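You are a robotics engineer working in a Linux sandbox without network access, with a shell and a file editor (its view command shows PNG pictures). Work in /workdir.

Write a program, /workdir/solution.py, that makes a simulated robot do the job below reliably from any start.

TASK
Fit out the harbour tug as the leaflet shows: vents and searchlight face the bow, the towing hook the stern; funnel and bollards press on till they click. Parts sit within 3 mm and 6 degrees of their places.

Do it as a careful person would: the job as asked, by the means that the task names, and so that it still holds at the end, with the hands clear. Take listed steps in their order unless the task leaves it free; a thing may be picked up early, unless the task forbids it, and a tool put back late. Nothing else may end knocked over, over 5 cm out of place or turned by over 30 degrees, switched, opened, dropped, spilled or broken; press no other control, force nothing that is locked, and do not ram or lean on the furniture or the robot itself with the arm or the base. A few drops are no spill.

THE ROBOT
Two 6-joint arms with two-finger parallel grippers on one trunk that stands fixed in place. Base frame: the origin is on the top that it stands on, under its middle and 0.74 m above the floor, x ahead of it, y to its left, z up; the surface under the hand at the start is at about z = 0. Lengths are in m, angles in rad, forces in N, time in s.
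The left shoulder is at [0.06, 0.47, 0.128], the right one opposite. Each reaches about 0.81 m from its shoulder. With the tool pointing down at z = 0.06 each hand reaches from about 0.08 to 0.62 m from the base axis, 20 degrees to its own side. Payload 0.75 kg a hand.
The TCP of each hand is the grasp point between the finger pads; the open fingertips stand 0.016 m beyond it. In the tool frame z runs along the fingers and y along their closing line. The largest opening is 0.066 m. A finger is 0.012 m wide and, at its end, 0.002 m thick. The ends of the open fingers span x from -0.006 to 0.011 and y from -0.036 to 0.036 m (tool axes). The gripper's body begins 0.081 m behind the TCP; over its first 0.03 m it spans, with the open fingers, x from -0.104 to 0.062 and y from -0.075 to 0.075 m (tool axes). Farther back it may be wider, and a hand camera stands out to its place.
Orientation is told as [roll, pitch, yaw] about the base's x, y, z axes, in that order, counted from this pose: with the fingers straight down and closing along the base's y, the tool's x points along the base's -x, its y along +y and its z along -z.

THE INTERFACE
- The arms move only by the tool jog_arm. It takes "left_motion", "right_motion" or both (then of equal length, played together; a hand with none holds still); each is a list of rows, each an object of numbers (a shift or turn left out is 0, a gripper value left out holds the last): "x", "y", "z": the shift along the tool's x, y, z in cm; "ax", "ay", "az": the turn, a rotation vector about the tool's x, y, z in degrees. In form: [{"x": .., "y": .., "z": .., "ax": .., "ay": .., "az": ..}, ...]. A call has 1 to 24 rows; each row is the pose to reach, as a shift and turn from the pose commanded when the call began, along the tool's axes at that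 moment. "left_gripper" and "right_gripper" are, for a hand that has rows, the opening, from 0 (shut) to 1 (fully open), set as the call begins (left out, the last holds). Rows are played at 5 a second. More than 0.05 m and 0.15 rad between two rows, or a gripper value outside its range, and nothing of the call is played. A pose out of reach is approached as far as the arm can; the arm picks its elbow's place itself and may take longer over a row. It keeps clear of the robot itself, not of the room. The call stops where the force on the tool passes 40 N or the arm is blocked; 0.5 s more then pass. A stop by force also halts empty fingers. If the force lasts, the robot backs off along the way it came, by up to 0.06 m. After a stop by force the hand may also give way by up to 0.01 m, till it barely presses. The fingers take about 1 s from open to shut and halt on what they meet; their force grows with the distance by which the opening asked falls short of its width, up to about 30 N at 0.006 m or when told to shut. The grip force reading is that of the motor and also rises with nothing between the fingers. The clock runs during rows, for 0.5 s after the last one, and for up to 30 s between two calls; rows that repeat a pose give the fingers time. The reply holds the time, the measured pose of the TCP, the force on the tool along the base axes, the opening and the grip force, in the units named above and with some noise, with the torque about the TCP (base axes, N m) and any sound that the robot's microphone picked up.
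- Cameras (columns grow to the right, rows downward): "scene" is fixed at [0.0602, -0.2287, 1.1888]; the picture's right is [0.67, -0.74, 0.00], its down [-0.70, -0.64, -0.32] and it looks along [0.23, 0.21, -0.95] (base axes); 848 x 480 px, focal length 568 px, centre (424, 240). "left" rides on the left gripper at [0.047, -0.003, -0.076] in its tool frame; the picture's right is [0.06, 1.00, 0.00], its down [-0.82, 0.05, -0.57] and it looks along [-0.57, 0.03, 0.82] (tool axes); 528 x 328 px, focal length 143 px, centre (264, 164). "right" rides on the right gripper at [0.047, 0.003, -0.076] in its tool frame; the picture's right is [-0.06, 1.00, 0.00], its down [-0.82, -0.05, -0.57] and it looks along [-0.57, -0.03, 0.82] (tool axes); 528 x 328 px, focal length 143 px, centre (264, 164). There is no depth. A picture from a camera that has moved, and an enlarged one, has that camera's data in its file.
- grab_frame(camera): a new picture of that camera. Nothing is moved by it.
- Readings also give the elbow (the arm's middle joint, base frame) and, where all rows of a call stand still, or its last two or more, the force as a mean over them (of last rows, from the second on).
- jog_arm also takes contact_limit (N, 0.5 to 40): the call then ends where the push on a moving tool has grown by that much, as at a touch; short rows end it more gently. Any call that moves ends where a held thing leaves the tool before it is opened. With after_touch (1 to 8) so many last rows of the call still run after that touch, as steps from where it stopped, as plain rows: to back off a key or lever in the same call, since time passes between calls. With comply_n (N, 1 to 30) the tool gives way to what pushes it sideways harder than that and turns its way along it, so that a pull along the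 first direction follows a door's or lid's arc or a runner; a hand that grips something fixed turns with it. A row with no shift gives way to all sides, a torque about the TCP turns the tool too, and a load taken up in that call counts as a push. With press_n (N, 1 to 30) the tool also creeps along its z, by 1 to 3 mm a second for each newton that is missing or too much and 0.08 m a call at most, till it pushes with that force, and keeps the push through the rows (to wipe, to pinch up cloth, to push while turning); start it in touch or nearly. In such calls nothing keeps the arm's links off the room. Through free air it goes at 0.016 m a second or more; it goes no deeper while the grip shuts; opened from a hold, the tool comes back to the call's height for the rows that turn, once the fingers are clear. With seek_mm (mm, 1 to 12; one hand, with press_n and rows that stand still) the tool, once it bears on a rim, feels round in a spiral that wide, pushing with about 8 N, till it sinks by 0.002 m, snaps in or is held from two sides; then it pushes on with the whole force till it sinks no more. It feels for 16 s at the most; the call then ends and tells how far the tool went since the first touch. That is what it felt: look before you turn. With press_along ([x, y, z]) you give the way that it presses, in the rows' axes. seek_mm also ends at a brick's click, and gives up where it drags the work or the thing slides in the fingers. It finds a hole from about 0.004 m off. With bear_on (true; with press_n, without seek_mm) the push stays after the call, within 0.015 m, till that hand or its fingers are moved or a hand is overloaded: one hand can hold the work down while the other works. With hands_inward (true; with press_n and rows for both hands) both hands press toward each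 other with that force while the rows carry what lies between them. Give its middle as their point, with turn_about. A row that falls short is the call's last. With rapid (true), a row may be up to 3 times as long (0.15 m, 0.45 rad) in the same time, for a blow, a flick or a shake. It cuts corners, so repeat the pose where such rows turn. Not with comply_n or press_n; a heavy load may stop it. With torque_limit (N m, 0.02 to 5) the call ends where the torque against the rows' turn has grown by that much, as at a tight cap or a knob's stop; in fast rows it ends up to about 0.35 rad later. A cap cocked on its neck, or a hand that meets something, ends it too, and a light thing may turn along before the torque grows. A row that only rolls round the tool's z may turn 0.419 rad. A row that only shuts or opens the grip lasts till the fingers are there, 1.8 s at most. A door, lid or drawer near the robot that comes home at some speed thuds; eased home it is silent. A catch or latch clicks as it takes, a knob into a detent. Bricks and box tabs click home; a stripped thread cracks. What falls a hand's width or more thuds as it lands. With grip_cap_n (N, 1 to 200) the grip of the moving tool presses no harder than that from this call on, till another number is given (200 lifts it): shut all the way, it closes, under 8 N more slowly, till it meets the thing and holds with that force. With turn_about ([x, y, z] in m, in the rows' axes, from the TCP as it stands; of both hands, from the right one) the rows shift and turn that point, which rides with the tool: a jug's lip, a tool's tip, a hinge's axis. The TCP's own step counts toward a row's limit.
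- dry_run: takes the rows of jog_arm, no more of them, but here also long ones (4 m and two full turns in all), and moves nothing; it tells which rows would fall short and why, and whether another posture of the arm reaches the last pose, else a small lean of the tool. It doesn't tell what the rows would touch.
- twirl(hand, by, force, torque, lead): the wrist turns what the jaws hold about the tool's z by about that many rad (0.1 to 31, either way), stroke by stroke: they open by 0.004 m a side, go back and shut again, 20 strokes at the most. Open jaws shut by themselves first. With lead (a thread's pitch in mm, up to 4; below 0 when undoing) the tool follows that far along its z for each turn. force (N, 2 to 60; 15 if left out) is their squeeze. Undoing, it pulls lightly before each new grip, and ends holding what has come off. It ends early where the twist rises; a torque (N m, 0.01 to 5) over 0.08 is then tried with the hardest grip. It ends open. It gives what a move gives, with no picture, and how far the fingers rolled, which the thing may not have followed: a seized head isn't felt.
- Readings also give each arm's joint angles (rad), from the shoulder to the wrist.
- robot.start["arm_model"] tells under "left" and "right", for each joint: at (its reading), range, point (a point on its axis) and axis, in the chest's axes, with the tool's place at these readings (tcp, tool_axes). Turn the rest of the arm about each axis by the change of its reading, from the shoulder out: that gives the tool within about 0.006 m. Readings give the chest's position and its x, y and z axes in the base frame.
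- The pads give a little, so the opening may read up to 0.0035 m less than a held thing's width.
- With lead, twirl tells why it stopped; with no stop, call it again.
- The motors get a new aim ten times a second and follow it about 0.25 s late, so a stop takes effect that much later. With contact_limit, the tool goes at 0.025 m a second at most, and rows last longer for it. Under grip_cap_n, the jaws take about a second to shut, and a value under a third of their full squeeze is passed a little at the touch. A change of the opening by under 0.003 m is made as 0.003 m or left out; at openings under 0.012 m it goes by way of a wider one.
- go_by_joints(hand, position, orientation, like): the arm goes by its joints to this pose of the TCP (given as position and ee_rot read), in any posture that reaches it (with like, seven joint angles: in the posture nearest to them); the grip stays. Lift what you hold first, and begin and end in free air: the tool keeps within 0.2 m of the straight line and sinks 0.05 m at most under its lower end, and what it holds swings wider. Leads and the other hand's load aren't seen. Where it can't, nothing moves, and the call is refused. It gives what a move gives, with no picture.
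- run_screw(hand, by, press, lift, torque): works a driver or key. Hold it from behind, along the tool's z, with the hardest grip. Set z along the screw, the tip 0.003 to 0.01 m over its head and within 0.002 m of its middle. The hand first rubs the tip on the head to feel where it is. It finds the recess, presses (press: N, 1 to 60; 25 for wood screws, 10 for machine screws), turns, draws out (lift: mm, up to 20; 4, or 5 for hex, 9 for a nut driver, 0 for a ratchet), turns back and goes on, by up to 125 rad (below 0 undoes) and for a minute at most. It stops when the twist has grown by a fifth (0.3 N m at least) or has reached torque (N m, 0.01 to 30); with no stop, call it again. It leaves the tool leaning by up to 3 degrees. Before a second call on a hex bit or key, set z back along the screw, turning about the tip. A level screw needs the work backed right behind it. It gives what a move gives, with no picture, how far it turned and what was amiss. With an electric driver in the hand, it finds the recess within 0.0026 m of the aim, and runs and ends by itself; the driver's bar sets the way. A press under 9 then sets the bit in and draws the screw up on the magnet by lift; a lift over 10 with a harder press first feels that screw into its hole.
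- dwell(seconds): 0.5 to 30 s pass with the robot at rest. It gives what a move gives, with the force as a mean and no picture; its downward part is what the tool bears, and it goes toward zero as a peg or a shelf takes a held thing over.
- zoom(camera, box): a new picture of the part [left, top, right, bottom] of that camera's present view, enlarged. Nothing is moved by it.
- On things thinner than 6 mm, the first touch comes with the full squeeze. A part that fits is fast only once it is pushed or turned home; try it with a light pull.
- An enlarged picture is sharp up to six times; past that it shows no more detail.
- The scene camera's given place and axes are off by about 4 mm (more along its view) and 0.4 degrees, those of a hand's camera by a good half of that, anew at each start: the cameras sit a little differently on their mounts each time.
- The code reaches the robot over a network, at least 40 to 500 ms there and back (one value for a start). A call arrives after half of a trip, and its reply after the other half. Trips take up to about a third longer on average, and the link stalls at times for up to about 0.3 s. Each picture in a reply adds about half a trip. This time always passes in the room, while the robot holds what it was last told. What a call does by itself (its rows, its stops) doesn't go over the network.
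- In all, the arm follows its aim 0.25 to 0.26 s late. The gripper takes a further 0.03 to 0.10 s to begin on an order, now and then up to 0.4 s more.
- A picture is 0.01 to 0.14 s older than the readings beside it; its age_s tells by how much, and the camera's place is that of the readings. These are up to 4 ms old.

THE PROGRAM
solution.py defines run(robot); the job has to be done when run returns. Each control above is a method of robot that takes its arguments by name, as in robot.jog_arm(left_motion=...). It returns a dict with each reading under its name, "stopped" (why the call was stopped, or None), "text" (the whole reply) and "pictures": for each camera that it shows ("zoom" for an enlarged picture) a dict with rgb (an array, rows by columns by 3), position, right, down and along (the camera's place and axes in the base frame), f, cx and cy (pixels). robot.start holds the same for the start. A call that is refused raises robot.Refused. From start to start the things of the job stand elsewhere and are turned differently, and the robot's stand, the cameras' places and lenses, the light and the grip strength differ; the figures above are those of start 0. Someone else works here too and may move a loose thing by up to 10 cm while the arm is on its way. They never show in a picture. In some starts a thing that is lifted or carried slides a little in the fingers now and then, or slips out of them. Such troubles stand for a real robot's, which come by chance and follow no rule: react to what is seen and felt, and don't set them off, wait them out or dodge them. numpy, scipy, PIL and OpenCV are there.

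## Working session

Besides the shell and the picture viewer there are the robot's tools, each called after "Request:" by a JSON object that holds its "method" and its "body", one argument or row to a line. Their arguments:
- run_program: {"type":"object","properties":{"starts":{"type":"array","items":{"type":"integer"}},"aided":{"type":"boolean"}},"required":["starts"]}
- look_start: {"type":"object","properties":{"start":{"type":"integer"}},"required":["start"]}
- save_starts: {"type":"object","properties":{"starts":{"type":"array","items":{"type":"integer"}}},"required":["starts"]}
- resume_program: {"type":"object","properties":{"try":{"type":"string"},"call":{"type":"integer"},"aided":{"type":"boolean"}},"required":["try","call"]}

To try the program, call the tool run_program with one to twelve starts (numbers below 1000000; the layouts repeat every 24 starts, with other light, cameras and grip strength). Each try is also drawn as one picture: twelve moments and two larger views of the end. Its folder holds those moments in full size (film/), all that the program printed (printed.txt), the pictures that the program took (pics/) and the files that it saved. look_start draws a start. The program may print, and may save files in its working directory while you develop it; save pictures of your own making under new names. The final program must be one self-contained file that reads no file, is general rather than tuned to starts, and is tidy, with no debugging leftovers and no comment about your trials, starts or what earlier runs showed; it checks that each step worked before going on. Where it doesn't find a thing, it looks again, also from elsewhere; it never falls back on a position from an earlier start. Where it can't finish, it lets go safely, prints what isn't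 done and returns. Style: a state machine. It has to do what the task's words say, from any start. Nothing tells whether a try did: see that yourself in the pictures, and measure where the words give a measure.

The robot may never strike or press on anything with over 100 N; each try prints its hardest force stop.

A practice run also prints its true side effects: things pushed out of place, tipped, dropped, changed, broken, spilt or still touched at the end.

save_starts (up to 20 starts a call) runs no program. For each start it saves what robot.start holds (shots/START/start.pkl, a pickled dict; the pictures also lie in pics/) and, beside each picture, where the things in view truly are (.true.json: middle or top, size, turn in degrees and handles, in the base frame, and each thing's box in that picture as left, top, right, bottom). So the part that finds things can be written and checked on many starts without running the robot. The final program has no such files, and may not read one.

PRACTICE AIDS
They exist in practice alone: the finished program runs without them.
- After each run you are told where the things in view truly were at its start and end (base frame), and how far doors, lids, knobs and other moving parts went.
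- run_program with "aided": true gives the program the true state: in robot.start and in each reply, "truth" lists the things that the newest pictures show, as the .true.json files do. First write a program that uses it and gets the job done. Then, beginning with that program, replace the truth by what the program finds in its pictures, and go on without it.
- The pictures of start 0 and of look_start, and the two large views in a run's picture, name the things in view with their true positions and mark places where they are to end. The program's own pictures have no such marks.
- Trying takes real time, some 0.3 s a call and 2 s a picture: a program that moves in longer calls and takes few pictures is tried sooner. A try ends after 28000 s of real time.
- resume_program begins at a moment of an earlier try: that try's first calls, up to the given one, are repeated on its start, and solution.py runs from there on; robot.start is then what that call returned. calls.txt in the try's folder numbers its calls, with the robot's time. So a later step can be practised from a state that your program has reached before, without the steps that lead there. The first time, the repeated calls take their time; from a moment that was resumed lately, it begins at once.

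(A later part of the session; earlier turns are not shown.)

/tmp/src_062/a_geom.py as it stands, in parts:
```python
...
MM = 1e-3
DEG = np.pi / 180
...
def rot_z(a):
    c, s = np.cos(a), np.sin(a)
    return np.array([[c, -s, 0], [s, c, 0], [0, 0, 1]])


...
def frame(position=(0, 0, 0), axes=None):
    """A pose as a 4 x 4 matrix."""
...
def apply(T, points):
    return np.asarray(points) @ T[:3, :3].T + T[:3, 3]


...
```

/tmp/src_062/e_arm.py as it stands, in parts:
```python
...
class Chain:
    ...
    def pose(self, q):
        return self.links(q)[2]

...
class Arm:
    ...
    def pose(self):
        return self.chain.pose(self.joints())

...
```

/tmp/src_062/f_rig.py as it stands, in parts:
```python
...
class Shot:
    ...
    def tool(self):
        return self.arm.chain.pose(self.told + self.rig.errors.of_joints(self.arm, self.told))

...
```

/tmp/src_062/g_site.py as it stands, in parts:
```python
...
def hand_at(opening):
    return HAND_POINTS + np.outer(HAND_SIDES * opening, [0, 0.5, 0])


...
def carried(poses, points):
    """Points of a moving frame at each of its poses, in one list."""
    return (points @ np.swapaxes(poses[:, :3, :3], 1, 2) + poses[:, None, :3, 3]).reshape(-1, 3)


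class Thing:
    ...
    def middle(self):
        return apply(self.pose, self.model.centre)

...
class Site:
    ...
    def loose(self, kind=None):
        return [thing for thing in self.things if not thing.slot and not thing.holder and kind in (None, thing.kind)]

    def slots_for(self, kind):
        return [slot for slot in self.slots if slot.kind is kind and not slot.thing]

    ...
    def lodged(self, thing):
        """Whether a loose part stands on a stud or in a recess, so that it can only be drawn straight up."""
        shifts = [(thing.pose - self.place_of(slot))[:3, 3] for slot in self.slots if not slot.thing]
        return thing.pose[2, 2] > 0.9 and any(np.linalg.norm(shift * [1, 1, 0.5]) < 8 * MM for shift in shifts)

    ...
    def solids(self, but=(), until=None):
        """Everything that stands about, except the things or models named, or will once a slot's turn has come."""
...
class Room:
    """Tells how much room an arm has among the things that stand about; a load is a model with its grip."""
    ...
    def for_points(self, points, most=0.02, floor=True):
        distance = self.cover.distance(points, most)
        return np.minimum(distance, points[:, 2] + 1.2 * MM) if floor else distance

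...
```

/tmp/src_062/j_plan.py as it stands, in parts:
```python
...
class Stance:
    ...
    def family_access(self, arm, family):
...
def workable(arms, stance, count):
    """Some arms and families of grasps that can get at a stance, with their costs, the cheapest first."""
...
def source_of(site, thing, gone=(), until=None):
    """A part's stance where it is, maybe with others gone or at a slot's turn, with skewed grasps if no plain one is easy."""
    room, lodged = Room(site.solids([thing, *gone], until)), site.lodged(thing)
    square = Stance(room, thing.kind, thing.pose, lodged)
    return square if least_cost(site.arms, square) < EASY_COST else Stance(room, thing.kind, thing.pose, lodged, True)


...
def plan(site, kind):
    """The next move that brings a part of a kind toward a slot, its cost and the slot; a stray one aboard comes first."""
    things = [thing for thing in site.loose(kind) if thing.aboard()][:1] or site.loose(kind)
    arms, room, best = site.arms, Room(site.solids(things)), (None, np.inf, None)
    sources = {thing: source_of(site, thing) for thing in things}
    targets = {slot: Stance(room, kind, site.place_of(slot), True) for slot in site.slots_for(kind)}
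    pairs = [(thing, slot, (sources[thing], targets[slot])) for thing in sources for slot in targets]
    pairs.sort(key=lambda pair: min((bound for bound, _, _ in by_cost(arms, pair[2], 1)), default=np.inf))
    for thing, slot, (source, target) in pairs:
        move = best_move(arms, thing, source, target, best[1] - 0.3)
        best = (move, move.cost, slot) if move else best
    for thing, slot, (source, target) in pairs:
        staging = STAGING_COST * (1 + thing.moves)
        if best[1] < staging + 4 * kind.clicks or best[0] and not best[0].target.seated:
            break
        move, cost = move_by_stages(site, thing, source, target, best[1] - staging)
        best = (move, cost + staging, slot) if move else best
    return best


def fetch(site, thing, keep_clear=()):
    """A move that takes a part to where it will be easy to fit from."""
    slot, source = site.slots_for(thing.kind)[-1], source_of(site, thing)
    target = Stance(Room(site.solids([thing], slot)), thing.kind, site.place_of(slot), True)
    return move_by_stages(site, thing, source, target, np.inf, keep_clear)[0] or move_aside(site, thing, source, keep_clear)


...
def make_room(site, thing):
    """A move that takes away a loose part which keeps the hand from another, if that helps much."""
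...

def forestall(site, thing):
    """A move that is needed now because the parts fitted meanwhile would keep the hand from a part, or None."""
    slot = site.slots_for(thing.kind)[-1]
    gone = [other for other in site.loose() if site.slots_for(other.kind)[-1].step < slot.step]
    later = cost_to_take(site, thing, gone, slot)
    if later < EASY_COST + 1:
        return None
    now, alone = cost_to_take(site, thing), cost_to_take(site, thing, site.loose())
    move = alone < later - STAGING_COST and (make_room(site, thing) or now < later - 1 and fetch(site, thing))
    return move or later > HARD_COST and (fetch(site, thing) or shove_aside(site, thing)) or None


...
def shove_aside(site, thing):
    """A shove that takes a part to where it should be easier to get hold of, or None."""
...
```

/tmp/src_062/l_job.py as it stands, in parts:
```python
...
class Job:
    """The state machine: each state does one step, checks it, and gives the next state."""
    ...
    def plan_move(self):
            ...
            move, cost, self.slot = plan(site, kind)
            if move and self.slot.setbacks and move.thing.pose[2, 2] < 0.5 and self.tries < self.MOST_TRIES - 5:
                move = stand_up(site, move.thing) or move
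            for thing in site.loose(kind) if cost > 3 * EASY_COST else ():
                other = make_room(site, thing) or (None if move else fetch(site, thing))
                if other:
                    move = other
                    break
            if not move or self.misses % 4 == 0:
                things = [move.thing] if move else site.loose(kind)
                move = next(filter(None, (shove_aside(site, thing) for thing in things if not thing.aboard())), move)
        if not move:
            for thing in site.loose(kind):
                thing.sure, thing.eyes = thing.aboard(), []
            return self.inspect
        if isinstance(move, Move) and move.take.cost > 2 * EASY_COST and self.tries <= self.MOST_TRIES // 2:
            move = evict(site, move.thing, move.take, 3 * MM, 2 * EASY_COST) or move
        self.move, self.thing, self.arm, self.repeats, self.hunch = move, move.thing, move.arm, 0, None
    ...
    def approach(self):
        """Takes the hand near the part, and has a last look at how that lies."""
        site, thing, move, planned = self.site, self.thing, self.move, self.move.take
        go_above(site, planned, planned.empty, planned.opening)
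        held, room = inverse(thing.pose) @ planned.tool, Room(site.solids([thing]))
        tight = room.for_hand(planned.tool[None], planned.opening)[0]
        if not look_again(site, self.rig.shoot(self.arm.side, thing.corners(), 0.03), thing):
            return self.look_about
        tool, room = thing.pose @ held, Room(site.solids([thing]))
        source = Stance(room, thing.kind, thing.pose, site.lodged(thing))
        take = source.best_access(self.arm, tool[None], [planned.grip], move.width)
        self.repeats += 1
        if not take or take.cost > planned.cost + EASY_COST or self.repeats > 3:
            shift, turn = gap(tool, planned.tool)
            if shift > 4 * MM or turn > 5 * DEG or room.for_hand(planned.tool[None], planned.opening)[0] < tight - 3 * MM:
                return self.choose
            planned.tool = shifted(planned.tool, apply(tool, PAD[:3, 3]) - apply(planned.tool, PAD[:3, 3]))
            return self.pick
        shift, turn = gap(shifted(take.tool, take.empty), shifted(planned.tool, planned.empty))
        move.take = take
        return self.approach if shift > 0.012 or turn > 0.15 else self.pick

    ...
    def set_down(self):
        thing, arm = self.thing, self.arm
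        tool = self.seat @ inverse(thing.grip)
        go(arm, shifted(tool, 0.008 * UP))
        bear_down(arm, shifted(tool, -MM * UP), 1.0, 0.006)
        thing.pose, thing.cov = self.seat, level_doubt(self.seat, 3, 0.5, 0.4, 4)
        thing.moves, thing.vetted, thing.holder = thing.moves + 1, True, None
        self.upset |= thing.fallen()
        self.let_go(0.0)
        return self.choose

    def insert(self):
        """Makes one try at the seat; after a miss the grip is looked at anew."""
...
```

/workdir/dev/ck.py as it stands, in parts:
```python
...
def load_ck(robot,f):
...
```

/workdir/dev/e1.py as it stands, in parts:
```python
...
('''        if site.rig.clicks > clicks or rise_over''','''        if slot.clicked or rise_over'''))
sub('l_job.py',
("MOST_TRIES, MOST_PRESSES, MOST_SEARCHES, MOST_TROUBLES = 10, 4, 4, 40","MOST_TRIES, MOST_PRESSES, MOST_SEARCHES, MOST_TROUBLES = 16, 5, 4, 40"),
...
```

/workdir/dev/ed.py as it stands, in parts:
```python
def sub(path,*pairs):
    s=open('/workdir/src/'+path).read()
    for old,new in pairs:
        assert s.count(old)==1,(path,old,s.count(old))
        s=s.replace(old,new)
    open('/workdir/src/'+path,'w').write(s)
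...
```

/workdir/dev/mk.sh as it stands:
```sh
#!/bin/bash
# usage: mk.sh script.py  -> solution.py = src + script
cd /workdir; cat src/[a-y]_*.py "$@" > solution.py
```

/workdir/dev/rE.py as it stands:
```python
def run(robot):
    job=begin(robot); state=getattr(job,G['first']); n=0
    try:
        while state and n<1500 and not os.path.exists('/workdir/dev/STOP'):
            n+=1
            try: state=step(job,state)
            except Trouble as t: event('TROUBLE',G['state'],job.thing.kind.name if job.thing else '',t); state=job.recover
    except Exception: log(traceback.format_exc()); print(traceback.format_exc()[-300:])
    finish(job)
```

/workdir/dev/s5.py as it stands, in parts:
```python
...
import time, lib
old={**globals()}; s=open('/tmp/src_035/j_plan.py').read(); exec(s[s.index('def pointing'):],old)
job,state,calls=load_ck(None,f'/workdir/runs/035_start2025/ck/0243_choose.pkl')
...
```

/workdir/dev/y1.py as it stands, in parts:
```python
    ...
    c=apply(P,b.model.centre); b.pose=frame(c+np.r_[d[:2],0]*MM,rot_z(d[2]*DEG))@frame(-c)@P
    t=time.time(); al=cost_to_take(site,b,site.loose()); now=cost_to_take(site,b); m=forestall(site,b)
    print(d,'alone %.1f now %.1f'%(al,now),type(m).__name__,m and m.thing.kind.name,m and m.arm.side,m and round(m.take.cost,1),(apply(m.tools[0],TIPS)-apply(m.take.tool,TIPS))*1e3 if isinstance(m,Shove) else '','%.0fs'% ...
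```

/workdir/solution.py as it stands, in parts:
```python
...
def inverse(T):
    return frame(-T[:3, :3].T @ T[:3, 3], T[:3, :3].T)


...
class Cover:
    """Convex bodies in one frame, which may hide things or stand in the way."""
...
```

```bash
cd /workdir && grep -n "berth" src/*.py | head -20; sed -n 1,20p src/g_site.py; sed -n '/^class Thing/,/^class Slot/p' src/g_site.py; grep -n "Room(" src/*.py | wc -l
```

```text
src/b_shape.py:27:    The arms keep away from it by a berth (mm) more than from other bodies."""
src/b_shape.py:29:    def __init__(self, rings, colour=None, radius=0.0, place=None, crease=0.6, seams=(), berth=0.0):
src/b_shape.py:33:        self.colour, self.radius, self.berth, self.corners = colour, radius * MM, berth * MM, rings.reshape(-1, 3)
src/b_shape.py:91:    def __init__(self, placed, with_berths=False):
src/b_shape.py:94:            normals, corners, berth = solid.normals @ T[:3, :3].T, apply(T, solid.corners), solid.berth * with_berths
src/b_shape.py:95:            self.planes.append(np.c_[normals, solid.offsets + berth + normals @ T[:3, 3]].astype(np.float32))
src/b_shape.py:96:            low.append(corners.min(0) - solid.radius - berth)
src/b_shape.py:97:            high.append(corners.max(0) + solid.radius + berth)
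src/d_things.py:133:    slim = {"sides": 12, "crease": 0, "berth": 6}
src/g_site.py:262:        self.cover = Cover(solids, with_berths=True)

# ---------------------------------------------------------------- what stands where


def hand_points():
    """Points on the hand with shut fingers, the room that each needs, and the finger (+1, -1) that it rides on."""
    sets = [(np.r_[solid.skin(15 * MM)[0], solid.corners], 6 * MM, 0) for solid in HAND_BODY]
    for k, solid in enumerate(finger_solids(0.0)):
        pitch, room = ((3.2, 0.0), (6.0, 1.0), (11.0, 3.0))[k % 3]
        rim = np.linspace(solid.rings[0], np.roll(solid.rings[0], 1, 0), 4).reshape(-1, 3)
        sets.append((np.r_[solid.skin(pitch * MM)[0], rim], room * MM, 1 if k < 3 else -1))
    return [np.concatenate(column) for column in zip(*[
        (points, np.full(len(points), room), np.full(len(points), side)) for points, room, side in sets])]


HAND_POINTS, HAND_ROOM, HAND_SIDES = hand_points()
HAND_CORNERS = np.concatenate([solid.corners for solid in HAND_BODY[:3]])
HAND_MARKS = np.unique(cKDTree(HAND_POINTS).query(
    [share * corner + (1 - share) * other for solid in HAND_BODY[:3] + finger_solids(0.0)
     for corner, other in zip(*solid.rings) for share in (0, 0.5, 1)])[1])
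class Thing:
    """A part of the kit; its pose is in the base frame, and cov is the doubt about it in its own."""

    def __init__(self, kind, pose, cov):
        self.kind, self.model, self.pose, self.cov = kind, kind.model, pose, cov
        self.slot, self.holder, self.grip = None, None, None
        self.sure, self.shown, self.eyes = False, 1.0, []
        self.moves, self.vetted = 0, False
        self.votes = np.zeros(len(kind.facings))

    def face_as_seen(self):
        """Turns the pose to the facing for which the pictures have given most votes."""
        best = self.votes.argmax()
        self.pose, self.votes = self.pose @ self.kind.facings[best], np.roll(self.votes, -best)

    def raise_to_table(self):
        """Lifts a pose that the error of a picture has sunk into the table."""
        self.pose = shifted(self.pose, max(-apply(self.pose, self.model.points)[:, 2].min(), 0) * UP)

    def wants_a_look(self):
        return not self.sure and len(self.eyes) < 3

    def fallen(self):
        return abs(self.pose[2, 2] - self.kind.usual[0][2, 2]) > 0.2

    def aboard(self):
        return self.middle()[2] > self.model.size.max() / 2 + 0.02

    def middle(self):
        return apply(self.pose, self.model.centre)

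    def corners(self):
        return apply(self.pose, self.model.box)

    def skin(self):
        return apply(self.pose, self.model.points[::5])


class Site:
    """All that is known to stand on the table."""

    BUILT_OVER = (2, 3, 7, 8)

    def __init__(self, rig):
        self.rig, self.arms, self.things, self.greys = rig, list(rig.arms.values()), [], {}
        self.hull_start = self.leaflet = None
        self.standing, self.slots, self.unseen = standing_things(), kit_slots(), np.zeros((0, 3))

    def loose(self, kind=None):
        return [thing for thing in self.things if not thing.slot and not thing.holder and kind in (None, thing.kind)]

    def slots_for(self, kind):
        return [slot for slot in self.slots if slot.kind is kind and not slot.thing]

    def wanted(self):
        """The kinds of part that are still to be fitted."""
        return list(dict.fromkeys(slot.kind for slot in self.slots if not slot.thing))

    def missing(self):
        return [kind for kind in self.wanted() if len(self.loose(kind)) < len(self.slots_for(kind))]

    def occupied(self, fit, but=()):
        """Whether a fitted part would stand inside something known."""
        model = fit.kind.model
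        return (Cover(self.solids(but)).distance(apply(fit.pose, model.points - 2 * MM * model.normals), MM) < -MM).mean() > 0.2

    def add(self, thing):
        """Lists a part; if that makes too many, in place of one that was only glimpsed or is listed hard by."""
        stale = [old for old in self.loose(thing.kind) if old.shown < 0.6 or np.linalg.norm(old.middle() - thing.middle()) < 0.03]
        if stale and thing.kind not in self.missing():
            self.things.remove(min(stale, key=lambda old: old.shown))
        self.things.append(thing)

    def drop_doubles(self, keep):
        """Strikes off the older entry of a part that is listed twice, unless it is one to keep."""
        for thing in self.loose():
            gaps = [np.linalg.norm(other.middle() - thing.middle()) for other in self.loose(thing.kind) if other is not thing]
            if thing not in keep and min(gaps, default=1.0) < 0.7 * thing.model.size.min():
                self.things.remove(thing)

    def place_of(self, slot):
        bearer = slot.bearer
        ground = self.hull() if not bearer else bearer.thing.pose if bearer.thing else self.place_of(bearer)
        return ground @ slot.place

    def home_of(self, slot):
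        """Where a slot would be if no joint under it had any play."""
        return (self.home_of(slot.bearer) if slot.bearer else self.hull()) @ slot.place

    def lodged(self, thing):
        """Whether a loose part stands on a stud or in a recess, so that it can only be drawn straight up."""
        shifts = [(thing.pose - self.place_of(slot))[:3, 3] for slot in self.slots if not slot.thing]
        return thing.pose[2, 2] > 0.9 and any(np.linalg.norm(shift * [1, 1, 0.5]) < 8 * MM for shift in shifts)

    def fit_into(self, slot, thing):
        """Notes that a part is in a slot; any that are then left over can only have been seen in error."""
        thing.slot, slot.thing, thing.holder, thing.eyes = slot, thing, None, []
        thing.pose, thing.cov = self.place_of(slot), level_doubt(self.place_of(slot), 0.45, 0.3, 0.3, 0.6)
        self.things = [other for other in self.things if other.slot or self.slots_for(other.kind)]

    def hull(self):
        return self.hull_start @ from_twist(self.rig.errors.of("hull"))

    def solids(self, but=(), until=None):
        """Everything that stands about, except the things or models named, or will once a slot's turn has come."""
        placed = list(self.standing)
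        for slot in self.slots[:self.slots.index(until) if until else 0]:
            if not slot.thing:
                placed += slot.kind.model.placed(self.place_of(slot))
        if self.hull_start is not None and HULL not in but:
            placed += HULL.placed(self.hull())
        if self.leaflet is not None and LEAFLET not in but:
            placed += LEAFLET.placed(self.leaflet)
        for thing in self.things:
            if thing not in but and not thing.holder:
                placed += thing.model.placed(thing.pose)
        return placed

    def blockers(self, shot, but=()):
        """What may block the sight in a picture, except the things or models named."""
        blockers = self.solids(but)
        for arm, posture in shot.postures.items():
            blockers += arm_solids(arm, *posture)
        if shot.arm:
            tool, load = shot.tool(), shot.arm.load
            blockers += [(solid, tool) for solid in finger_solids(shot.opening) + [RACK]]
            if load and load not in but:
                blockers += load.model.placed(tool @ load.grip)
        return blockers

    def view(self, shot, but=()):
        return shot.view.put(shot.pose(), self.blockers(shot, but))

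    def find_hull(self, shot):
        """Looks for the planked deck all over the table."""
        view = self.view(shot, [HULL])
        x, y = np.meshgrid(np.arange(0, 0.7, 0.004), np.arange(-0.5, 0.5, 0.004), indexing="ij")
        at = view.project(np.stack([x, y, np.full_like(x, DECK * MM)], -1)).astype(np.float32)
        plan = cv2.remap(view.image, at, None, cv2.INTER_LINEAR) + 1
        tint = np.log(plan / np.median(plan[plan.min(2) > 2], 0))
        warm = ((tint[..., 0] - tint[..., 2] > 0.35) & (tint[..., 0] > 0)).astype(np.uint8)
        _, labels, stats, _ = cv2.connectedComponentsWithStats(cv2.morphologyEx(warm, cv2.MORPH_OPEN, np.ones((3, 3))))
        fits = []
        for label in np.argsort(-stats[1:, cv2.CC_STAT_AREA])[:3] + 1:
            patch = np.c_[x[labels == label], y[labels == label]]
            keel = np.linalg.eigh(np.cov(patch.T))[1][:, 1]
            fits += [locate(HULL, view, frame([*patch.mean(0), 0], rot_z(heading(way))),
                            spread([15, 15, 1], [0.1, 0.1, 4]), 3) for way in (keel, -keel)]
        best = max(fits, key=lambda fit: fit.support, default=None)
        if best and best.support > 0.55:
            self.hull_start = frame([*best.pose[:2, 3], 0], rot_z(heading(best.pose[:3, 0])))
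            self.learn_from_hull(shot)
        return self.hull_start is not None

    def find_leaflet(self, shot):
        view = self.view(shot, [LEAFLET])
        fits = []
        for x in np.arange(0.45, 0.7, 0.06):
            for y in np.arange(-0.3, 0.31, 0.1):
                for yaw in (-0.2, 0.0, 0.2):
                    T = frame([x, y, 0], rot_z(yaw))
                    fits += guesses(LEAFLET, view, T, spread([15, 24, 0.1], [0.01, 0.01, 2.6]), 1500, 1)[0]
        fits = [locate(LEAFLET, view, T, spread([10, 10, 3], [0.3, 0.5, 1.5]), 3, 1500)
                for _, T in sorted(fits, key=lambda found: -found[0])[:8]]
        best = max(fits, key=lambda fit: fit.support * min(fit.count, 150) ** 0.5, default=None)
        if best and best.support > 0.6:
            self.leaflet = frame([*best.pose[:2, 3], 0], rot_z(heading(best.pose[:3, 0])))

    def fitted(self):
        return [slot for slot in self.slots if slot.thing]

    def doubt_fitted(self):
        """Calls for another look at the fitted parts that stand free, since one may have been touched."""
        for slot in self.fitted():
            if slot.step > 2 and all(other.bearer is not slot for other in self.fitted()):
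                slot.reviewed, slot.doubted = False, True

    def due_before(self, slot):
        """The filled slots that need a second look before another is filled, or before the job ends."""
        return [done for done in self.fitted() if not done.reviewed and (
            not slot or done.doubted and done.bearer
            or done.step < slot.step and (done.step in self.BUILT_OVER or done.wants_click()))]

    def learn_from_hull(self, shot):
        """Corrects the estimate of the robot's errors by where a picture shows the hull, and gives that pose."""
        errors, T = self.rig.errors, self.hull()
        reach = shot.reach(T)
        reach[:, Errors.BLOCKS["hull"]] = np.eye(6)
        doubt = reach @ errors.cov @ reach.T + shot.wobble(T)
        fit = locate(HULL, self.view(shot, [HULL]), T, doubt)
        if fit.support > 0.55 and fit.count > 60:
            shown = inverse(shot.pose()) @ fit.pose
            errors.learn(reach, doubt, to_twist(inverse(T) @ fit.pose), fit.cov)
            for thing in self.things:
                if thing.slot:
                    thing.pose = self.hull() @ inverse(T) @ thing.pose
            return shot.pose() @ shown
        return None

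    def learn_from_fingers(self, shot):
        """Corrects the estimate of a camera's mount by where its picture shows the fingers."""
        errors, T = self.rig.errors, shot.tool()
        reach = np.zeros((6, len(errors.values)))
        reach[:, Errors.BLOCKS[shot.camera]][:, -6:] = -adjoint(shot.arm.lens())
        doubt = reach @ errors.cov @ reach.T + spread(0.3, 0.1)
        fit = locate(finger_model(shot.opening), shot.view.put(shot.pose()), T, doubt)
        if fit.support > 0.5:
            errors.learn(reach, doubt, to_twist(inverse(T) @ fit.pose), fit.cov)
        return fit


class Room:
    """Tells how much room an arm has among the things that stand about; a load is a model with its grip."""

    def __init__(self, solids):
        self.cover = Cover(solids, with_berths=True)

    def for_points(self, points, most=0.02, floor=True):
        distance = self.cover.distance(points, most)
        return np.minimum(distance, points[:, 2] + 1.2 * MM) if floor else distance

    def for_hand(self, tools, opening, most=0.012, floor=True):
        """The least room for the hand at each of the tool's poses."""
        points, shape = carried(tools, hand_at(opening)), (len(tools), len(HAND_ROOM))
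        room = self.for_points(points, most + HAND_ROOM.max(), floor).reshape(shape) - HAND_ROOM
        return np.minimum(room, off_the_feet(points).reshape(shape)).min(1, initial=most)

    def roughly_for_hand(self, tools, openings):
        """The same from a few points on the hand only, with an opening for each pose."""
        points = carried(tools, HAND_POINTS[HAND_MARKS]).reshape(len(tools), len(HAND_MARKS), 3)
        points += np.outer(openings / 2, HAND_SIDES[HAND_MARKS])[..., None] * tools[:, None, :3, 1]
        points, shape = points.reshape(-1, 3), points.shape[:2]
        room = self.for_points(points, 0.012).reshape(shape) - HAND_ROOM[HAND_MARKS]
        return np.minimum(room, off_the_feet(points).reshape(shape)).min(1)

    def for_load(self, poses, model, most=0.012, floor=True):
        return self.for_points(carried(poses, model.points[::3]), most, floor).reshape(len(poses), -1).min(1)

    def for_links(self, arm, path, most=0.012):
        """The least room that the forearm and the upper arm have, and that they leave the hand, at each posture."""
        places, _, tools = arm.chain.links(path)
        upper, fore = np.linspace(places[:, 1], places[:, 2], 11), np.linspace(places[:, 2], places[:, 3], 11)
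        points = np.r_[upper[6:], fore]
        room = self.for_points(points.reshape(-1, 3), most + 0.04).reshape(len(points), -1).min(0) - 0.04
        hand = carried(tools, HAND_CORNERS).reshape(len(path), -1, 1, 3)
        for link, radius in ((upper, 0.045), (fore[:-1], 0.028)):
            room = np.minimum(room, np.linalg.norm(hand - link.swapaxes(0, 1)[:, None], axis=-1).min((1, 2)) - radius)
        return room

    def along(self, arm, path, opening, load=None, most=0.012):
        """The least room for the arm and its load at each posture."""
        tools = arm.chain.pose(path)
        room = np.minimum(self.for_hand(tools, opening, most), self.for_links(arm, path, most))
        return np.minimum(room, self.for_load(tools @ load[1], load[0], most)) if load else room


class Router:
    """Finds ways for an arm that keep the wanted room, or gain it on leaving the postures at their ends."""

    def __init__(self, room, arm, ends, opening, load, wanted):
        self.room, self.arm, self.ends, self.hand, self.wanted = room, arm, np.array(ends), (opening, load, wanted), wanted
        self.rooms, self.places = room.along(arm, self.ends, *self.hand), arm.chain.pose(self.ends)[:, :3, 3]

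    def leg(self, a, b):
        """Joint angles along the direct way between two postures, or None if it isn't free."""
        path = np.linspace(a, b, int(np.abs(b - a) @ [25, 25, 18, 9, 9, 5]) + 2)
        away = np.linalg.norm(self.arm.chain.pose(path)[:, None, :3, 3] - self.places, axis=2)
        needed = np.minimum((self.rooms + 10 * self.wanted * away).min(1), self.wanted) - 2 * MM
        return path if a is b or (self.room.along(self.arm, path, *self.hand) > needed).all() else None

    def ways_up(self, q, height):
        for drawn_in in (0.0, None, 0.7):
            path = self.leg(q, self.arm.chain.raised(q, height, drawn_in))
            if path is not None:
                yield path

    def route(self):
        """Joint angles of a way that arches over what lies between the two ends, or None."""
        start, end = self.ends
        if np.linalg.norm(self.places[0, :2] - self.places[1, :2]) < 0.08 and self.leg(start, end) is not None:
            return self.leg(start, end)[1:]
        for height in (0.13, 0.17, 0.21, 0.25, 0.3, 0.36):
            for up, down in itertools.product(self.ways_up(start, height), self.ways_up(end, height)):
                across = self.leg(up[-1], down[-1])
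                if across is not None:
                    return np.r_[up[1:], across[1:], down[-2::-1]]
        return None
16
```

```bash
cd /workdir && cat > dev/y2.py <<'E'
import sys,glob,time
src=''.join(open(f).read() for f in sorted(glob.glob('/workdir/src/[a-y]_*.py')))
exec(src); G={}; Job.g=Job.hear
exec(open('/workdir/dev/ck.py').read())
np.set_printoptions(precision=1,suppress=True,linewidth=200)
job,state,calls=load_ck(None,sys.argv[1]); site=job.site
b=min([t for t in site.loose() if t.kind.name=='bollard'],key=lambda t:np.linalg.norm(t.middle()-[.456,-.028,0])); P=b.pose.copy()
HR=HAND_ROOM.copy()
for d in eval(sys.argv[2]):
    c=apply(P,b.model.centre); b.pose=frame(c+np.r_[d[:2],0]*MM,rot_z(d[2]*DEG))@frame(-c)@P
    for share in (1,.5,.25):
        HAND_ROOM=HR*share
        st=source_of(site,b,site.loose()); w=workable(site.arms,st,1)
        if not w: print(d,share,'none'); continue
        a=st.family_access(w[0][1],w[0][2]); out=[]
        for op in (a.opening,np.where(HR>0,.012,a.opening)):
            r=st.room.for_points(carried(a.tool[None],hand_at(op)),.02)
            out.append(np.array([r[HR==v].min()*1e3 for v in np.unique(HR)]))
        print(d,share,'cost %.1f'%w[0][0],a.arm.side,'z',a.tool[:3,2]*10,'open %.0f'%(a.opening*1e3),'true room blade/mid/shank/body',*out,flush=True)
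E
(python3 dev/y2.py runs/064_start2101/ck/0274_choose.pkl "[(0,0,0),(-3,0,0),(-4.5,0,0),(-7,0,0),(0,0,5),(-3,-3,5)]" > /tmp/a.txt 2>&1 &
python3 dev/y2.py runs/064_start3397/ck/0261_choose.pkl "[(0,0,0),(-1.5,0,0),(-3,0,0),(0,-3,0),(0,0,5),(-3,-3,5)]" > /tmp/b.txt 2>&1; wait); cat /tmp/a.txt /tmp/b.txt
```

```text
(0, 0, 0) 1 cost 13.6 left z [-3.3 -7.  -6.4] open 24 true room blade/mid/shank/body [-0.5  6.7  4.8 11.7] [-0.5  8.7  7.2 11.7]
(0, 0, 0) 0.5 cost 13.2 left z [-3.3 -7.  -6.4] open 22 true room blade/mid/shank/body [1.8 2.4 0.7 4.1] [1.8 5.6 2.5 4.1]
(0, 0, 0) 0.25 cost 12.2 left z [-3.3 -7.  -6.4] open 22 true room blade/mid/shank/body [1.8 2.4 0.7 4.1] [1.8 5.6 2.5 4.1]
(-3, 0, 0) 1 cost 15.7 left z [-3.3 -7.  -6.4] open 24 true room blade/mid/shank/body [-0.5  4.   2.1  9.6] [-0.5  6.4  4.5  9.6]
(-3, 0, 0) 0.5 cost 13.5 left z [-3.3 -7.  -6.4] open 24 true room blade/mid/shank/body [-0.5  4.   2.1  9.6] [-0.5  6.4  4.5  9.6]
(-3, 0, 0) 0.25 cost 13.5 left z [-3.3 -7.  -6.4] open 24 true room blade/mid/shank/body [-0.5  4.   2.1  9.6] [-0.5  6.4  4.5  9.6]
(-4.5, 0, 0) 1 none
(-4.5, 0, 0) 0.5 cost 15.4 left z [-3.3 -7.  -6.4] open 24 true room blade/mid/shank/body [-0.5  2.6  0.8  8.5] [-0.5  5.   3.2  8.5]
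(-4.5, 0, 0) 0.25 cost 13.4 left z [-3.3 -7.  -6.4] open 24 true room blade/mid/shank/body [-0.5  2.6  0.8  8.5] [-0.5  5.   3.2  8.5]
(-7, 0, 0) 1 none
(-7, 0, 0) 0.5 none
(-7, 0, 0) 0.25 none
(0, 0, 5) 1 none
(0, 0, 5) 0.5 cost 16.1 left z [-3.  -6.  -7.5] open 21 true room blade/mid/shank/body [-0.3  1.2  1.   2.1] [-0.3  3.5  4.9  2.1]
(0, 0, 5) 0.25 cost 13.1 left z [-2.8 -6.6 -7. ] open 20 true room blade/mid/shank/body [ 0.3 -0.2 -0.5  1.6] [0.3 2.5 3.1 1.6]
(-3, -3, 5) 1 none
(-3, -3, 5) 0.5 none
(-3, -3, 5) 0.25 none
(0, 0, 0) 1 cost 16.6 left z [-3.3 -7.  -6.4] open 24 true room blade/mid/shank/body [-0.3  3.4  1.6  8.4] [-0.3  5.8  4.   8.4]
(0, 0, 0) 0.5 cost 13.4 left z [-3.3 -7.  -6.4] open 24 true room blade/mid/shank/body [-0.3  3.4  1.6  8.4] [-0.3  5.8  4.   8.4]
(0, 0, 0) 0.25 cost 13.4 left z [-3.3 -7.  -6.4] open 24 true room blade/mid/shank/body [-0.3  3.4  1.6  8.4] [-0.3  5.8  4.   8.4]
(-1.5, 0, 0) 1 none
(-1.5, 0, 0) 0.5 cost 16.3 left z [-3.3 -7.  -6.4] open 24 true room blade/mid/shank/body [-0.3  2.1  0.2  7.3] [-0.3  4.5  2.6  7.3]
(-1.5, 0, 0) 0.25 cost 15.1 left z [-3.3 -7.  -6.4] open 24 true room blade/mid/shank/body [-0.3  2.1  0.2  7.3] [-0.3  4.5  2.6  7.3]
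(-3, 0, 0) 1 none
(-3, 0, 0) 0.5 none
(-3, 0, 0) 0.25 none
(0, -3, 0) 1 none
(0, -3, 0) 0.5 cost 15.9 left z [-3.3 -7.  -6.4] open 24 true room blade/mid/shank/body [-0.3  2.5  0.6  6.7] [-0.3  4.9  3.   6.7]
(0, -3, 0) 0.25 cost 13.5 left z [-3.3 -7.  -6.4] open 24 true room blade/mid/shank/body [-0.3  2.5  0.6  6.7] [-0.3  4.9  3.   6.7]
(0, 0, 5) 1 none
(0, 0, 5) 0.5 none
(0, 0, 5) 0.25 none
(-3, -3, 5) 1 none
(-3, -3, 5) 0.5 none
(-3, -3, 5) 0.25 none
```

```bash
cd /workdir && python3 - <<'E'
import glob,re,collections
S=collections.defaultdict(list)
for f in sorted(glob.glob('runs/0[3-6]*/log.txt')):
    n=int(f.split('/')[1][:3]); st=int(f.split('start')[1].split('/')[0])
    if n<36: continue
    L=open(f).read().split('\n')
    for i,l in enumerate(L):
        if 'EVENT shove' in l:
            prev=[x for x in L[:i] if ' choose @' in x]
            drop=any('find_dropped' in x for x in L[:i])
            S[st%24].append((f.split('/')[1],l.split('shove')[1].strip(),prev[-1].split('@')[1] if prev else '','drop' if drop else ''))
for k in sorted(S): print(k,S[k])
E
```

```text
6 [('036_start3006', 'bollard', '', ''), ('036_start3006', 'wheelhouse', '', ''), ('051_start3030', 'cowl vent', '622', ''), ('051_start3030', 'cowl vent', '660', '')]
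8 [('052_start2024', 'bollard', '864', '')]
9 [('036_start3009', 'bollard', '', ''), ('036_start3009', 'cowl vent', '', '')]
13 [('036_start3013', 'battery pack', '', ''), ('036_start3013', 'battery pack', '', ''), ('047_start2053', 'bollard', '239', ''), ('048_start3085', 'bollard', '245', ''), ('048_start3085', 'bollard', '279', ''), ('048_start3085', 'bollard', '279', ''), ('048_start3085', 'bollard', '279', ''), ('048_start3085', 'bollard', '279', ''), ('052_start3181', 'bollard', '258', ''), ('056_start3253', 'bollard', '314', '')]
14 [('036_start3014', 'bollard', '', ''), ('036_start3014', 'funnel', '', '')]
23 [('036_start3023', 'towing post', '', ''), ('036_start3023', 'towing post', '', '')]
```

```bash
cd /workdir && cat > /tmp/e.py <<'E'
import sys; sys.path.insert(0,'/workdir/dev')
from ed import *
sub('g_site.py',
('''        self.moves, self.vetted = 0, False
''','''        self.moves, self.vetted, self.allowance = 0, False, 0.0
'''),
('''    """Tells how much room an arm has among the things that stand about; a load is a model with its grip."""

    def __init__(self, solids):
        self.cover = Cover(solids, with_berths=True)

    def for_points(self, points, most=0.02, floor=True):
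        distance = self.cover.distance(points, most)
''','''    """Tells how much room an arm has among things, plus an allowance; a load is a model with its grip."""

    def __init__(self, solids, allowance=0.0):
        self.cover, self.allowance = Cover(solids, with_berths=True), allowance

    def for_points(self, points, most=0.02, floor=True):
        distance = self.cover.distance(points, most) + self.allowance
'''))
sub('j_plan.py',
('Room(site.solids([thing, *gone], until)), site.lodged(thing)','Room(site.solids([thing, *gone], until), thing.allowance), site.lodged(thing)'),
('Room(site.solids(things)), (None, np.inf, None)','Room(site.solids(things)), (None, np.inf, site.slots_for(kind)[0])'),
('''def forestall(site, thing):
''','''def squeeze_in(site, thing):
    """A move for a part that is only just out of reach, on which the hand does without its margin; or None."""
    for allowance in (2.5 * MM, 5 * MM):
        thing.allowance = allowance
        move = make_room(site, thing) or fetch(site, thing)
        if move:
            return move
    thing.allowance = 0.0
    return None


def forestall(site, thing):
'''),
('(fetch(site, thing) or shove_aside(site, thing)) or None','(fetch(site, thing) or squeeze_in(site, thing) or shove_aside(site, thing)) or None'))
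sub('l_job.py',
('''            if not move or self.misses % 4 == 0:
''','''            move = move or next(filter(None, (squeeze_in(site, thing) for thing in site.loose(kind))), None)
            if not move or self.misses % 4 == 0:
'''),
('inverse(thing.pose) @ planned.tool, Room(site.solids([thing]))','inverse(thing.pose) @ planned.tool, Room(site.solids([thing]), thing.allowance)'),
('thing.pose @ held, Room(site.solids([thing]))','thing.pose @ held, Room(site.solids([thing]), thing.allowance)'),
('thing.moves, thing.vetted, thing.holder = thing.moves + 1, True, None','thing.moves, thing.vetted, thing.allowance, thing.holder = thing.moves + 1, True, 0.0, None'))
E
python3 /tmp/e.py && dev/mk.sh && python3 dev/names.py solution.py
sed -i "s/'%.0fs'%(time.time()-t),flush/'allow',b.allowance,'%.0fs'%(time.time()-t),flush/; s/    t=time.time(); al=/    b.allowance=0.0; t=time.time(); al=/" dev/y1.py
(python3 dev/y1.py runs/064_start2101/ck/0274_choose.pkl "[(-4.5,0,0),(-7,0,0),(0,0,5),(0,0,9),(-3,-3,5)]" > /tmp/a.txt 2>&1 &
python3 dev/y1.py runs/064_start3397/ck/0261_choose.pkl "[(-1.5,0,0),(-3,0,0),(0,-3,0),(0,0,5),(-3,-3,5)]" > /tmp/b.txt 2>&1; wait); cat /tmp/a.txt /tmp/b.txt
(python3 dev/y1.py runs/052_start3181/ck/0258_choose.pkl "[(0,0,0)]" > /tmp/a.txt 2>&1 &
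python3 dev/y1.py runs/056_start3253/ck/0314_choose.pkl "[(0,0,0)]" > /tmp/b.txt 2>&1; wait); cat /tmp/a.txt /tmp/b.txt
```

```text
attrs never read []
long lines []
hull [ 374.8 -140.8   -0. ]
bollard [456.9 -28.4   7.5] in hull [-113.    81.3    7.5] axis [0.3 1.  0. ]
(-4.5, 0, 0) alone inf now inf Move bollard left 13.4  allow 0.0025 7s
(-7, 0, 0) alone inf now inf Move bollard left 13.3  allow 0.005 10s
(0, 0, 5) alone inf now inf Move bollard left 14.9  allow 0.0025 7s
(0, 0, 9) alone inf now inf Move bollard left 11.2  allow 0.0025 6s
(-3, -3, 5) alone inf now inf Shove bollard right 14.0 [ 0. 78.  0.] allow 0.0 76s
hull [ 373.9 -141.2    0. ]
bollard [453.  -31.5   7.6] in hull [-110.1   78.5    7.6] axis [ 0.3  1.  -0. ]
(-1.5, 0, 0) alone inf now inf Move bollard left 14.8  allow 0.0025 7s
(-3, 0, 0) alone inf now inf Move bollard left 13.3  allow 0.005 11s
(0, -3, 0) alone inf now inf Move bollard left 13.5  allow 0.0025 8s
(0, 0, 5) alone inf now inf Move bollard left 16.0  allow 0.005 15s
(-3, -3, 5) alone inf now inf Shove bollard right 19.6 [ 0. 78.  0.] allow 0.0 71s
hull [ 375.4 -142.2    0. ]
bollard [456.  -32.5   7.4] in hull [-110.2   80.     7.4] axis [ 0.3  1.  -0. ]
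(0, 0, 0) alone inf now inf Move bollard left 16.2  allow 0.0025 9s
hull [ 373.7 -140.2    0. ]
bollard [453.1 -33.5   7.9] in hull [-107.1   78.9    7.8] axis [ 0.3  1.  -0. ]
(0, 0, 0) alone inf now inf Move bollard left 13.1  allow 0.0025 6s
```

```bash
cd /workdir && rm -f dev/STOP; dev/mk.sh dev/log.py dev/rE.py; echo /workdir/runs/052_start3181/ck/0258_choose.pkl > dev/resume.txt; for f in dev/rF.py dev/rG.py dev/rH.py; do echo "== $f"; cat $f; done | head -60
```

```text
== dev/rF.py
def run(robot):
    job=begin(robot); state=getattr(job,G['first']); n=0; shoved=0; last=None
    try:
        while state and n<700 and not os.path.exists('/workdir/dev/STOP'):
            n+=1
            if state==job.choose:
                site=job.site; arms=job.arms
                t=min(site.loose(),key=lambda t:np.linalg.norm((t.middle()-site.hull()[:3,3]-[.08,0,0])[:2]))
                c=least_cost(arms,source_of(arms,Room(site.solids([t])),t))
                if last:
                    u=min(site.loose(last[0]),key=lambda t:np.linalg.norm(t.middle()-last[1]),default=None)
                    event('AFTER',last[0].name,u and (u.middle()*1e3).round(),'meant',(last[1]*1e3).round(),'up',u and round(u.pose[2,2],2),'cost',u and round(least_cost(arms,source_of(arms,Room(site.solids([u])),u)),1))
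                if shoved>=2: state=job.finish; continue
                m=shove_aside(site,t); shoved+=1; last=None
                if not m: event('no shove',t.kind.name); continue
                sl=apply(m.tools[0],TIPS)-apply(m.take.tool,TIPS); last=(t.kind,t.middle()+sl-.005*unit(sl))
                event('SHOVE',t.kind.name,(t.middle()*1e3).round(),f'c{c:.1f}',m.arm.side,(sl*1e3).round(),f'lean {np.arccos(-m.take.tool[2,2])/DEG:.0f} turn {gap(m.tools[0],m.take.tool)[1]/DEG:.0f}')
                job.slot=site.slots[0]; job.move,job.thing,job.arm=m,t,m.arm; state=job.shove
            try: state=step(job,state)
            except Trouble as t: event('TROUBLE',G['state'],job.thing.kind.name if job.thing else '',t); state=job.recover
    except Exception: log(traceback.format_exc()); print(traceback.format_exc()[-300:])
    finish(job)
== dev/rG.py
def run(robot):
    job=begin(robot); G['state']='x'; site,thing,arm=job.site,job.thing,job.move.arm; KEEP=lambda s:False
    study_grip(site,arm); seat=study_seat(site,arm,job.slot)@job.turn; rng=np.random.default_rng(1); e=thing.kind.entry
    def at(): return btw(seat,arm.pose()@thing.grip)
    for k in range(36):
        tool=seat@inverse(thing.grip); off=rng.uniform(-2.4,2.4,2)*MM
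        ease_to(arm,shifted(tool,np.r_[off,e+.003]),(1,1,1.5),2); a=at()
        bear_down(arm,shifted(tool,np.r_[off,e-.003]),1.5,.004); b=at(); f=arm.rig.reading[arm.side+'_force']
        bear_down(arm,shifted(tool,np.r_[off,.002]),1.5,.004); c=at()
        log('PECK',off*1e3,a[:3],b[:3],c[:3],f[2],arm.rig.reading[arm.side+'_force'][2])
        go(arm,shifted(arm.pose(),(e+.004-c[2]*MM)*UP))
        if k%4==3: study_grip(site,arm)
        if arm.opening()<.01: break
== dev/rH.py
def run(robot):
    job=begin(robot); state=getattr(job,G['first']); n=0
    try:
        while state and n<700 and len(job.site.fitted())<5 and not os.path.exists('/workdir/dev/STOP'):
            n+=1
            try: state=step(job,state)
            except Trouble as t: event('TROUBLE',G['state'],job.thing.kind.name if job.thing else '',t); state=job.recover
    except Exception: log(traceback.format_exc()); print(traceback.format_exc()[-300:])
    finish(job)
```

```bash
cd /workdir && dev/mk.sh dev/log.py dev/rH.py; echo ok
```

```text
ok
```

Request:
{"method": "resume_program", "body": {
  "try": "052_start3181",
  "call": 258
}}

```text
start 3181: the program ran to its end; ended at 378 s after 66 calls; force stops 0; side effects: none; picture: runs/065_start3181/film.png
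truly, at the start (base frame, m): ballast weight middle [0.036, -0.264, 0.011], turned 150.0 degrees; drive motor middle [0.228, 0.075, 0.014], turned 138.0 degrees; battery pack middle [0.49, -0.204, 0.013], turned -177.0 degrees; radio receiver middle [0.273, -0.529, 0.011], turned 19.0 degrees; engine casing middle [0.125, 0.115, 0.023], turned 74.0 degrees; cowl vent middle [0.32, 0.263, 0.021], turned -172.0 degrees; cowl vent middle [0.171, -0.15, 0.021], turned 101.0 degrees; deckhouse middle [0.426, -0.503, 0.025], turned 112.0 degrees; wheelhouse middle [0.049, -0.166, 0.02], turned 93.0 degrees; wheelhouse roof middle [0.522, -0.285, 0.01], turned -169.0 degrees; tug searchlight middle [0.191, -0.215, 0.013], turned 15.0 degrees; mast middle [0.534, -0.407, 0.065], turned -162.0 degrees; anchor winch middle [0.178, -0.387, 0.015], turned -17.0 degrees; towing post middle [0.518, 0.095, 0.014], turned -146.0 degrees; lifeboat middle [0.478, 0.041, 0.013], turned -5.0 degrees; funnel middle [0.288, 0.008, 0.016], turned -101.0 degrees
truly, at the end (base frame, m): battery pack middle [0.37, -0.172, 0.077], turned -90.0 degrees; radio receiver middle [0.37, -0.214, 0.075], turned 90.0 degrees; engine casing middle [0.37, -0.092, 0.087], turned -90.0 degrees; cowl vent middle [0.32, 0.263, 0.021], turned -172.0 degrees; cowl vent middle [0.171, -0.15, 0.021], turned 101.0 degrees; deckhouse middle [0.426, -0.503, 0.025], turned 112.0 degrees; wheelhouse middle [0.049, -0.166, 0.02], turned 93.0 degrees; wheelhouse roof middle [0.522, -0.285, 0.01], turned -169.0 degrees; tug searchlight middle [0.191, -0.215, 0.013], turned 15.0 degrees; mast middle [0.534, -0.407, 0.065], turned -162.0 degrees; anchor winch middle [0.178, -0.387, 0.015], turned -17.0 degrees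; towing post middle [0.263, 0.16, 0.014], turned 0.0 degrees; lifeboat middle [0.444, 0.26, 0.013], turned 0.0 degrees; funnel middle [0.288, 0.008, 0.016], turned -101.0 degrees; deck bollard middle [0.23, -0.16, 0.008], turned 4.0 degrees; deck bollard middle [0.2, -0.001, 0.008], turned -13.0 degrees
fitted 5 time 378.4 real 324 cpu 15
```

```bash
cd /workdir && grep -v "#\|ground" runs/065_start3181/log.txt | sed -n 1,48p | cut -c1-150; echo /workdir/runs/056_start3253/ck/0314_choose.pkl > dev/resume.txt
```

```text
 270.2 choose @258
 270.2 plan_move @258
 270.2 approach @258 towing post left w14 [23d o14 c2.1 sk0|22d o14 c0.5] stage [525.  93.  15.]
 286.6 pick @261
 287.6       move [-0.2 -0.5 -1.7 -0.2  0.  -0.3]  
 288.8       move [ 0.8  1.2  0.1  0.  -0.1 -0. ]  
 289.6       move [ 0.4  1.6 -0.9 -0.1  0.1  0.1]  
 290.4       move [ 1.   0.9 -1.1  0.1  0.2 -0. ]  
 294.3    grasp True towing post w 13.3 of 14.0
 295.6       move [-1.3 -1.1 -1.7 -0.1  0.1 -0.2]  
 295.6 carry @268
 303.8 align @270
 303.8 set_down @272
 304.9       move [ 0.1  1.9 -1.  -0.   0.   0.3]  
 305.8       move [ 0.1  1.   0.8  0.1  0.2 -0.2] push 1 [-2.4, 4.5, 8.2]
 305.8    bear 1.0 left 0.8 at [-0.   1.  -0.2  0.1  0.2 -0.2]
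 306.6       move [ 0.3  0.1  0.2 -0.1 -0.1 -0. ] push 0 [-8.7, 7.6, -0.2]
 309.4       move [-1.1 -0.6  0.4  0.2  0.  -0.1]  
 309.4 choose @277
 309.4 plan_move @277
 309.4 approach @277 bollard left w12 [53d o11 c16.2 side sk28|38d o15 c1.3] stage [456. -32.   7.]
 315.7 pick @279
 317.1       move [ 1.5  0.2 -1.1  0.1 -0.1 -0. ]  
 318.1       move [-2.  -0.8  0.8 -0.2 -0.1  0. ]  
 318.9       move [ 4.8  2.   4.2 -0.2 -0.2  0.4]  
 319.9       move [ 4.9  1.3  4.  -0.5  0.1  0.8]  
 320.7       move [ 4.8  1.7  3.7 -0.7  0.4  0.9]  
 324.2    grasp True bollard w 13.6 of 12.0
 325.0       move [-2.3 -0.4 -0.9  0.2  0.2 -0. ]  
 326.2       move [-0.7  0.2 -0.5  0.2 -0.1 -0.1]  
 326.2 carry @288
 332.7 align @290
 332.7 carry @291
 336.3 align @292
 336.3 set_down @294
 337.4       move [ 0.2  0.5 -0.4 -0.1 -0.1 -0.1]  
 338.4       move [ 0.  -0.8 -0.2 -0.1 -0.1 -0. ] push 1 [0.6, -3.3, 8.5]
 338.4    bear 1.0 left -0.2 at [ 0.1 -0.8 -1.2 -0.1 -0.1 -0. ]
 339.2       move [ 0.1 -1.   0.1 -0.  -0.   0. ] push 0 [0.5, -10.7, -4.5]
 341.9       move [-0.  -2.5 -1.2 -0.2 -0.   0.1]  
 341.9 choose @299
 341.9 plan_move @299
 341.9 approach @299 engine casing right w58 [7d o8 c0.7 sk0|8d o8 c0.2] seat [131. 118.  24.]
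 350.6 pick @302
 351.8       move [-2.9  0.8 -0.4  0.1  0.1 -0.2]  
 353.1       move [ 1.9  0.4 -1.  -0.1  0.   0.1]  
 354.0       move [ 1.7 -0.6  1.7  0.1 -0.   0.1]  
 354.8       move [ 0.3 -0.3 -0.8 -0.1  0.   0.1]  
```

Request:
{"method": "resume_program", "body": {
  "try": "056_start3253",
  "call": 314
}}

```text
start 3253: the program ran to its end; ended at 520 s after 57 calls; force stops 0; side effects: none; picture: runs/066_start3253/film.png
truly, at the start (base frame, m): ballast weight middle [0.036, -0.264, 0.011], turned 150.0 degrees; drive motor middle [0.228, 0.075, 0.014], turned 138.0 degrees; battery pack middle [0.49, -0.204, 0.013], turned -177.0 degrees; radio receiver middle [0.273, -0.529, 0.011], turned 19.0 degrees; engine casing middle [0.125, 0.115, 0.023], turned 74.0 degrees; cowl vent middle [0.32, 0.263, 0.021], turned -172.0 degrees; cowl vent middle [0.171, -0.15, 0.021], turned 101.0 degrees; deckhouse middle [0.426, -0.503, 0.025], turned 112.0 degrees; wheelhouse middle [0.049, -0.166, 0.02], turned 93.0 degrees; wheelhouse roof middle [0.522, -0.285, 0.01], turned -169.0 degrees; tug searchlight middle [0.191, -0.215, 0.013], turned 15.0 degrees; mast middle [0.534, -0.407, 0.065], turned -162.0 degrees; anchor winch middle [0.178, -0.387, 0.015], turned -17.0 degrees; towing post middle [0.518, 0.095, 0.014], turned -146.0 degrees; lifeboat middle [0.478, 0.041, 0.013], turned -5.0 degrees; funnel middle [0.288, 0.008, 0.016], turned -101.0 degrees
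truly, at the end (base frame, m): battery pack middle [0.37, -0.172, 0.077], turned -90.0 degrees; radio receiver middle [0.37, -0.214, 0.075], turned 90.0 degrees; engine casing middle [0.37, -0.091, 0.087], turned -90.0 degrees; cowl vent middle [0.32, 0.263, 0.021], turned -172.0 degrees; cowl vent middle [0.171, -0.15, 0.021], turned 101.0 degrees; deckhouse middle [0.426, -0.503, 0.025], turned 112.0 degrees; wheelhouse middle [0.049, -0.166, 0.02], turned 93.0 degrees; wheelhouse roof middle [0.522, -0.285, 0.01], turned -169.0 degrees; tug searchlight middle [0.191, -0.215, 0.013], turned 15.0 degrees; mast middle [0.534, -0.407, 0.065], turned -162.0 degrees; anchor winch middle [0.178, -0.387, 0.015], turned -17.0 degrees; towing post middle [0.267, 0.156, 0.014], turned 1.0 degrees; lifeboat middle [0.446, 0.258, 0.013], turned -180.0 degrees; funnel middle [0.288, 0.008, 0.016], turned -101.0 degrees; deck bollard middle [0.23, -0.16, 0.008], turned 4.0 degrees; deck bollard middle [0.2, -0.001, 0.008], turned -13.0 degrees
fitted 5 time 519.9 real 419 cpu 11
```

```bash
cd /workdir && grep -v "ground" runs/066_start3253/log.txt | sed -n '/approach.*bollard/,/set_down/p' | cut -c1-150 | head -30; grep -v "ground" runs/065_start3181/log.txt | sed -n '/approach.*bollard/,/set_down/p' | grep "#" | cut -c1-150
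```

```text
 447.1 approach @331 bollard left w12 [51d o12 c13.1 sk21|38d o15 c1.3] stage [453. -33.   8.]
 453.2    #4 confirm bollard sup0.74 n135 tint0.37 sh1.00 s46 [ 2.4 -1.3  4.3  0.  -0.2  0.4]
 453.2 pick @333
 455.3       move [-1.  -0.5 -1.2  0.2 -0.1 -0.1]  
 456.8       move [-0.5 -2.5  1.2 -0.1  0.1 -0.1]  
 457.8       move [ 0.5 -0.5  3.9 -0.4 -0.3  0.2]  
 458.9       move [ 0.  -0.6  1.8 -0.3 -0.1 -0.2]  
 460.1       move [-0.2 -0.3  1.6 -0.1  0.1  0.1]  
 464.2    grasp True bollard w 13.2 of 12.0
 465.4       move [-0.7  1.4 -3.3  0.   0.2  0. ]  
 465.4 carry @341
 471.3 align @342
 471.3    #5 grip sup0.81 n156 tint0.66 sh0.93 s54 [-0.3  0.6  1.1 -4.3 -2.5 -2.8] w 13.2
 471.3 set_down @344
 315.7    #4 confirm bollard sup0.67 n129 tint0.37 sh1.00 s40 [ 0.1 -1.  -0.1  0.1 -0.   1. ]
 332.7    #5 grip sup0.79 n116 tint0.62 sh0.94 s34 [ 1.5 -0.1  1.2 -0.6  8.7 -0.8] w 13.3
 336.3    #6 grip sup0.84 n109 tint0.61 sh0.92 s36 [-0.1 -0.   0.2  0.2  0.3  0.1] w 13.3
```

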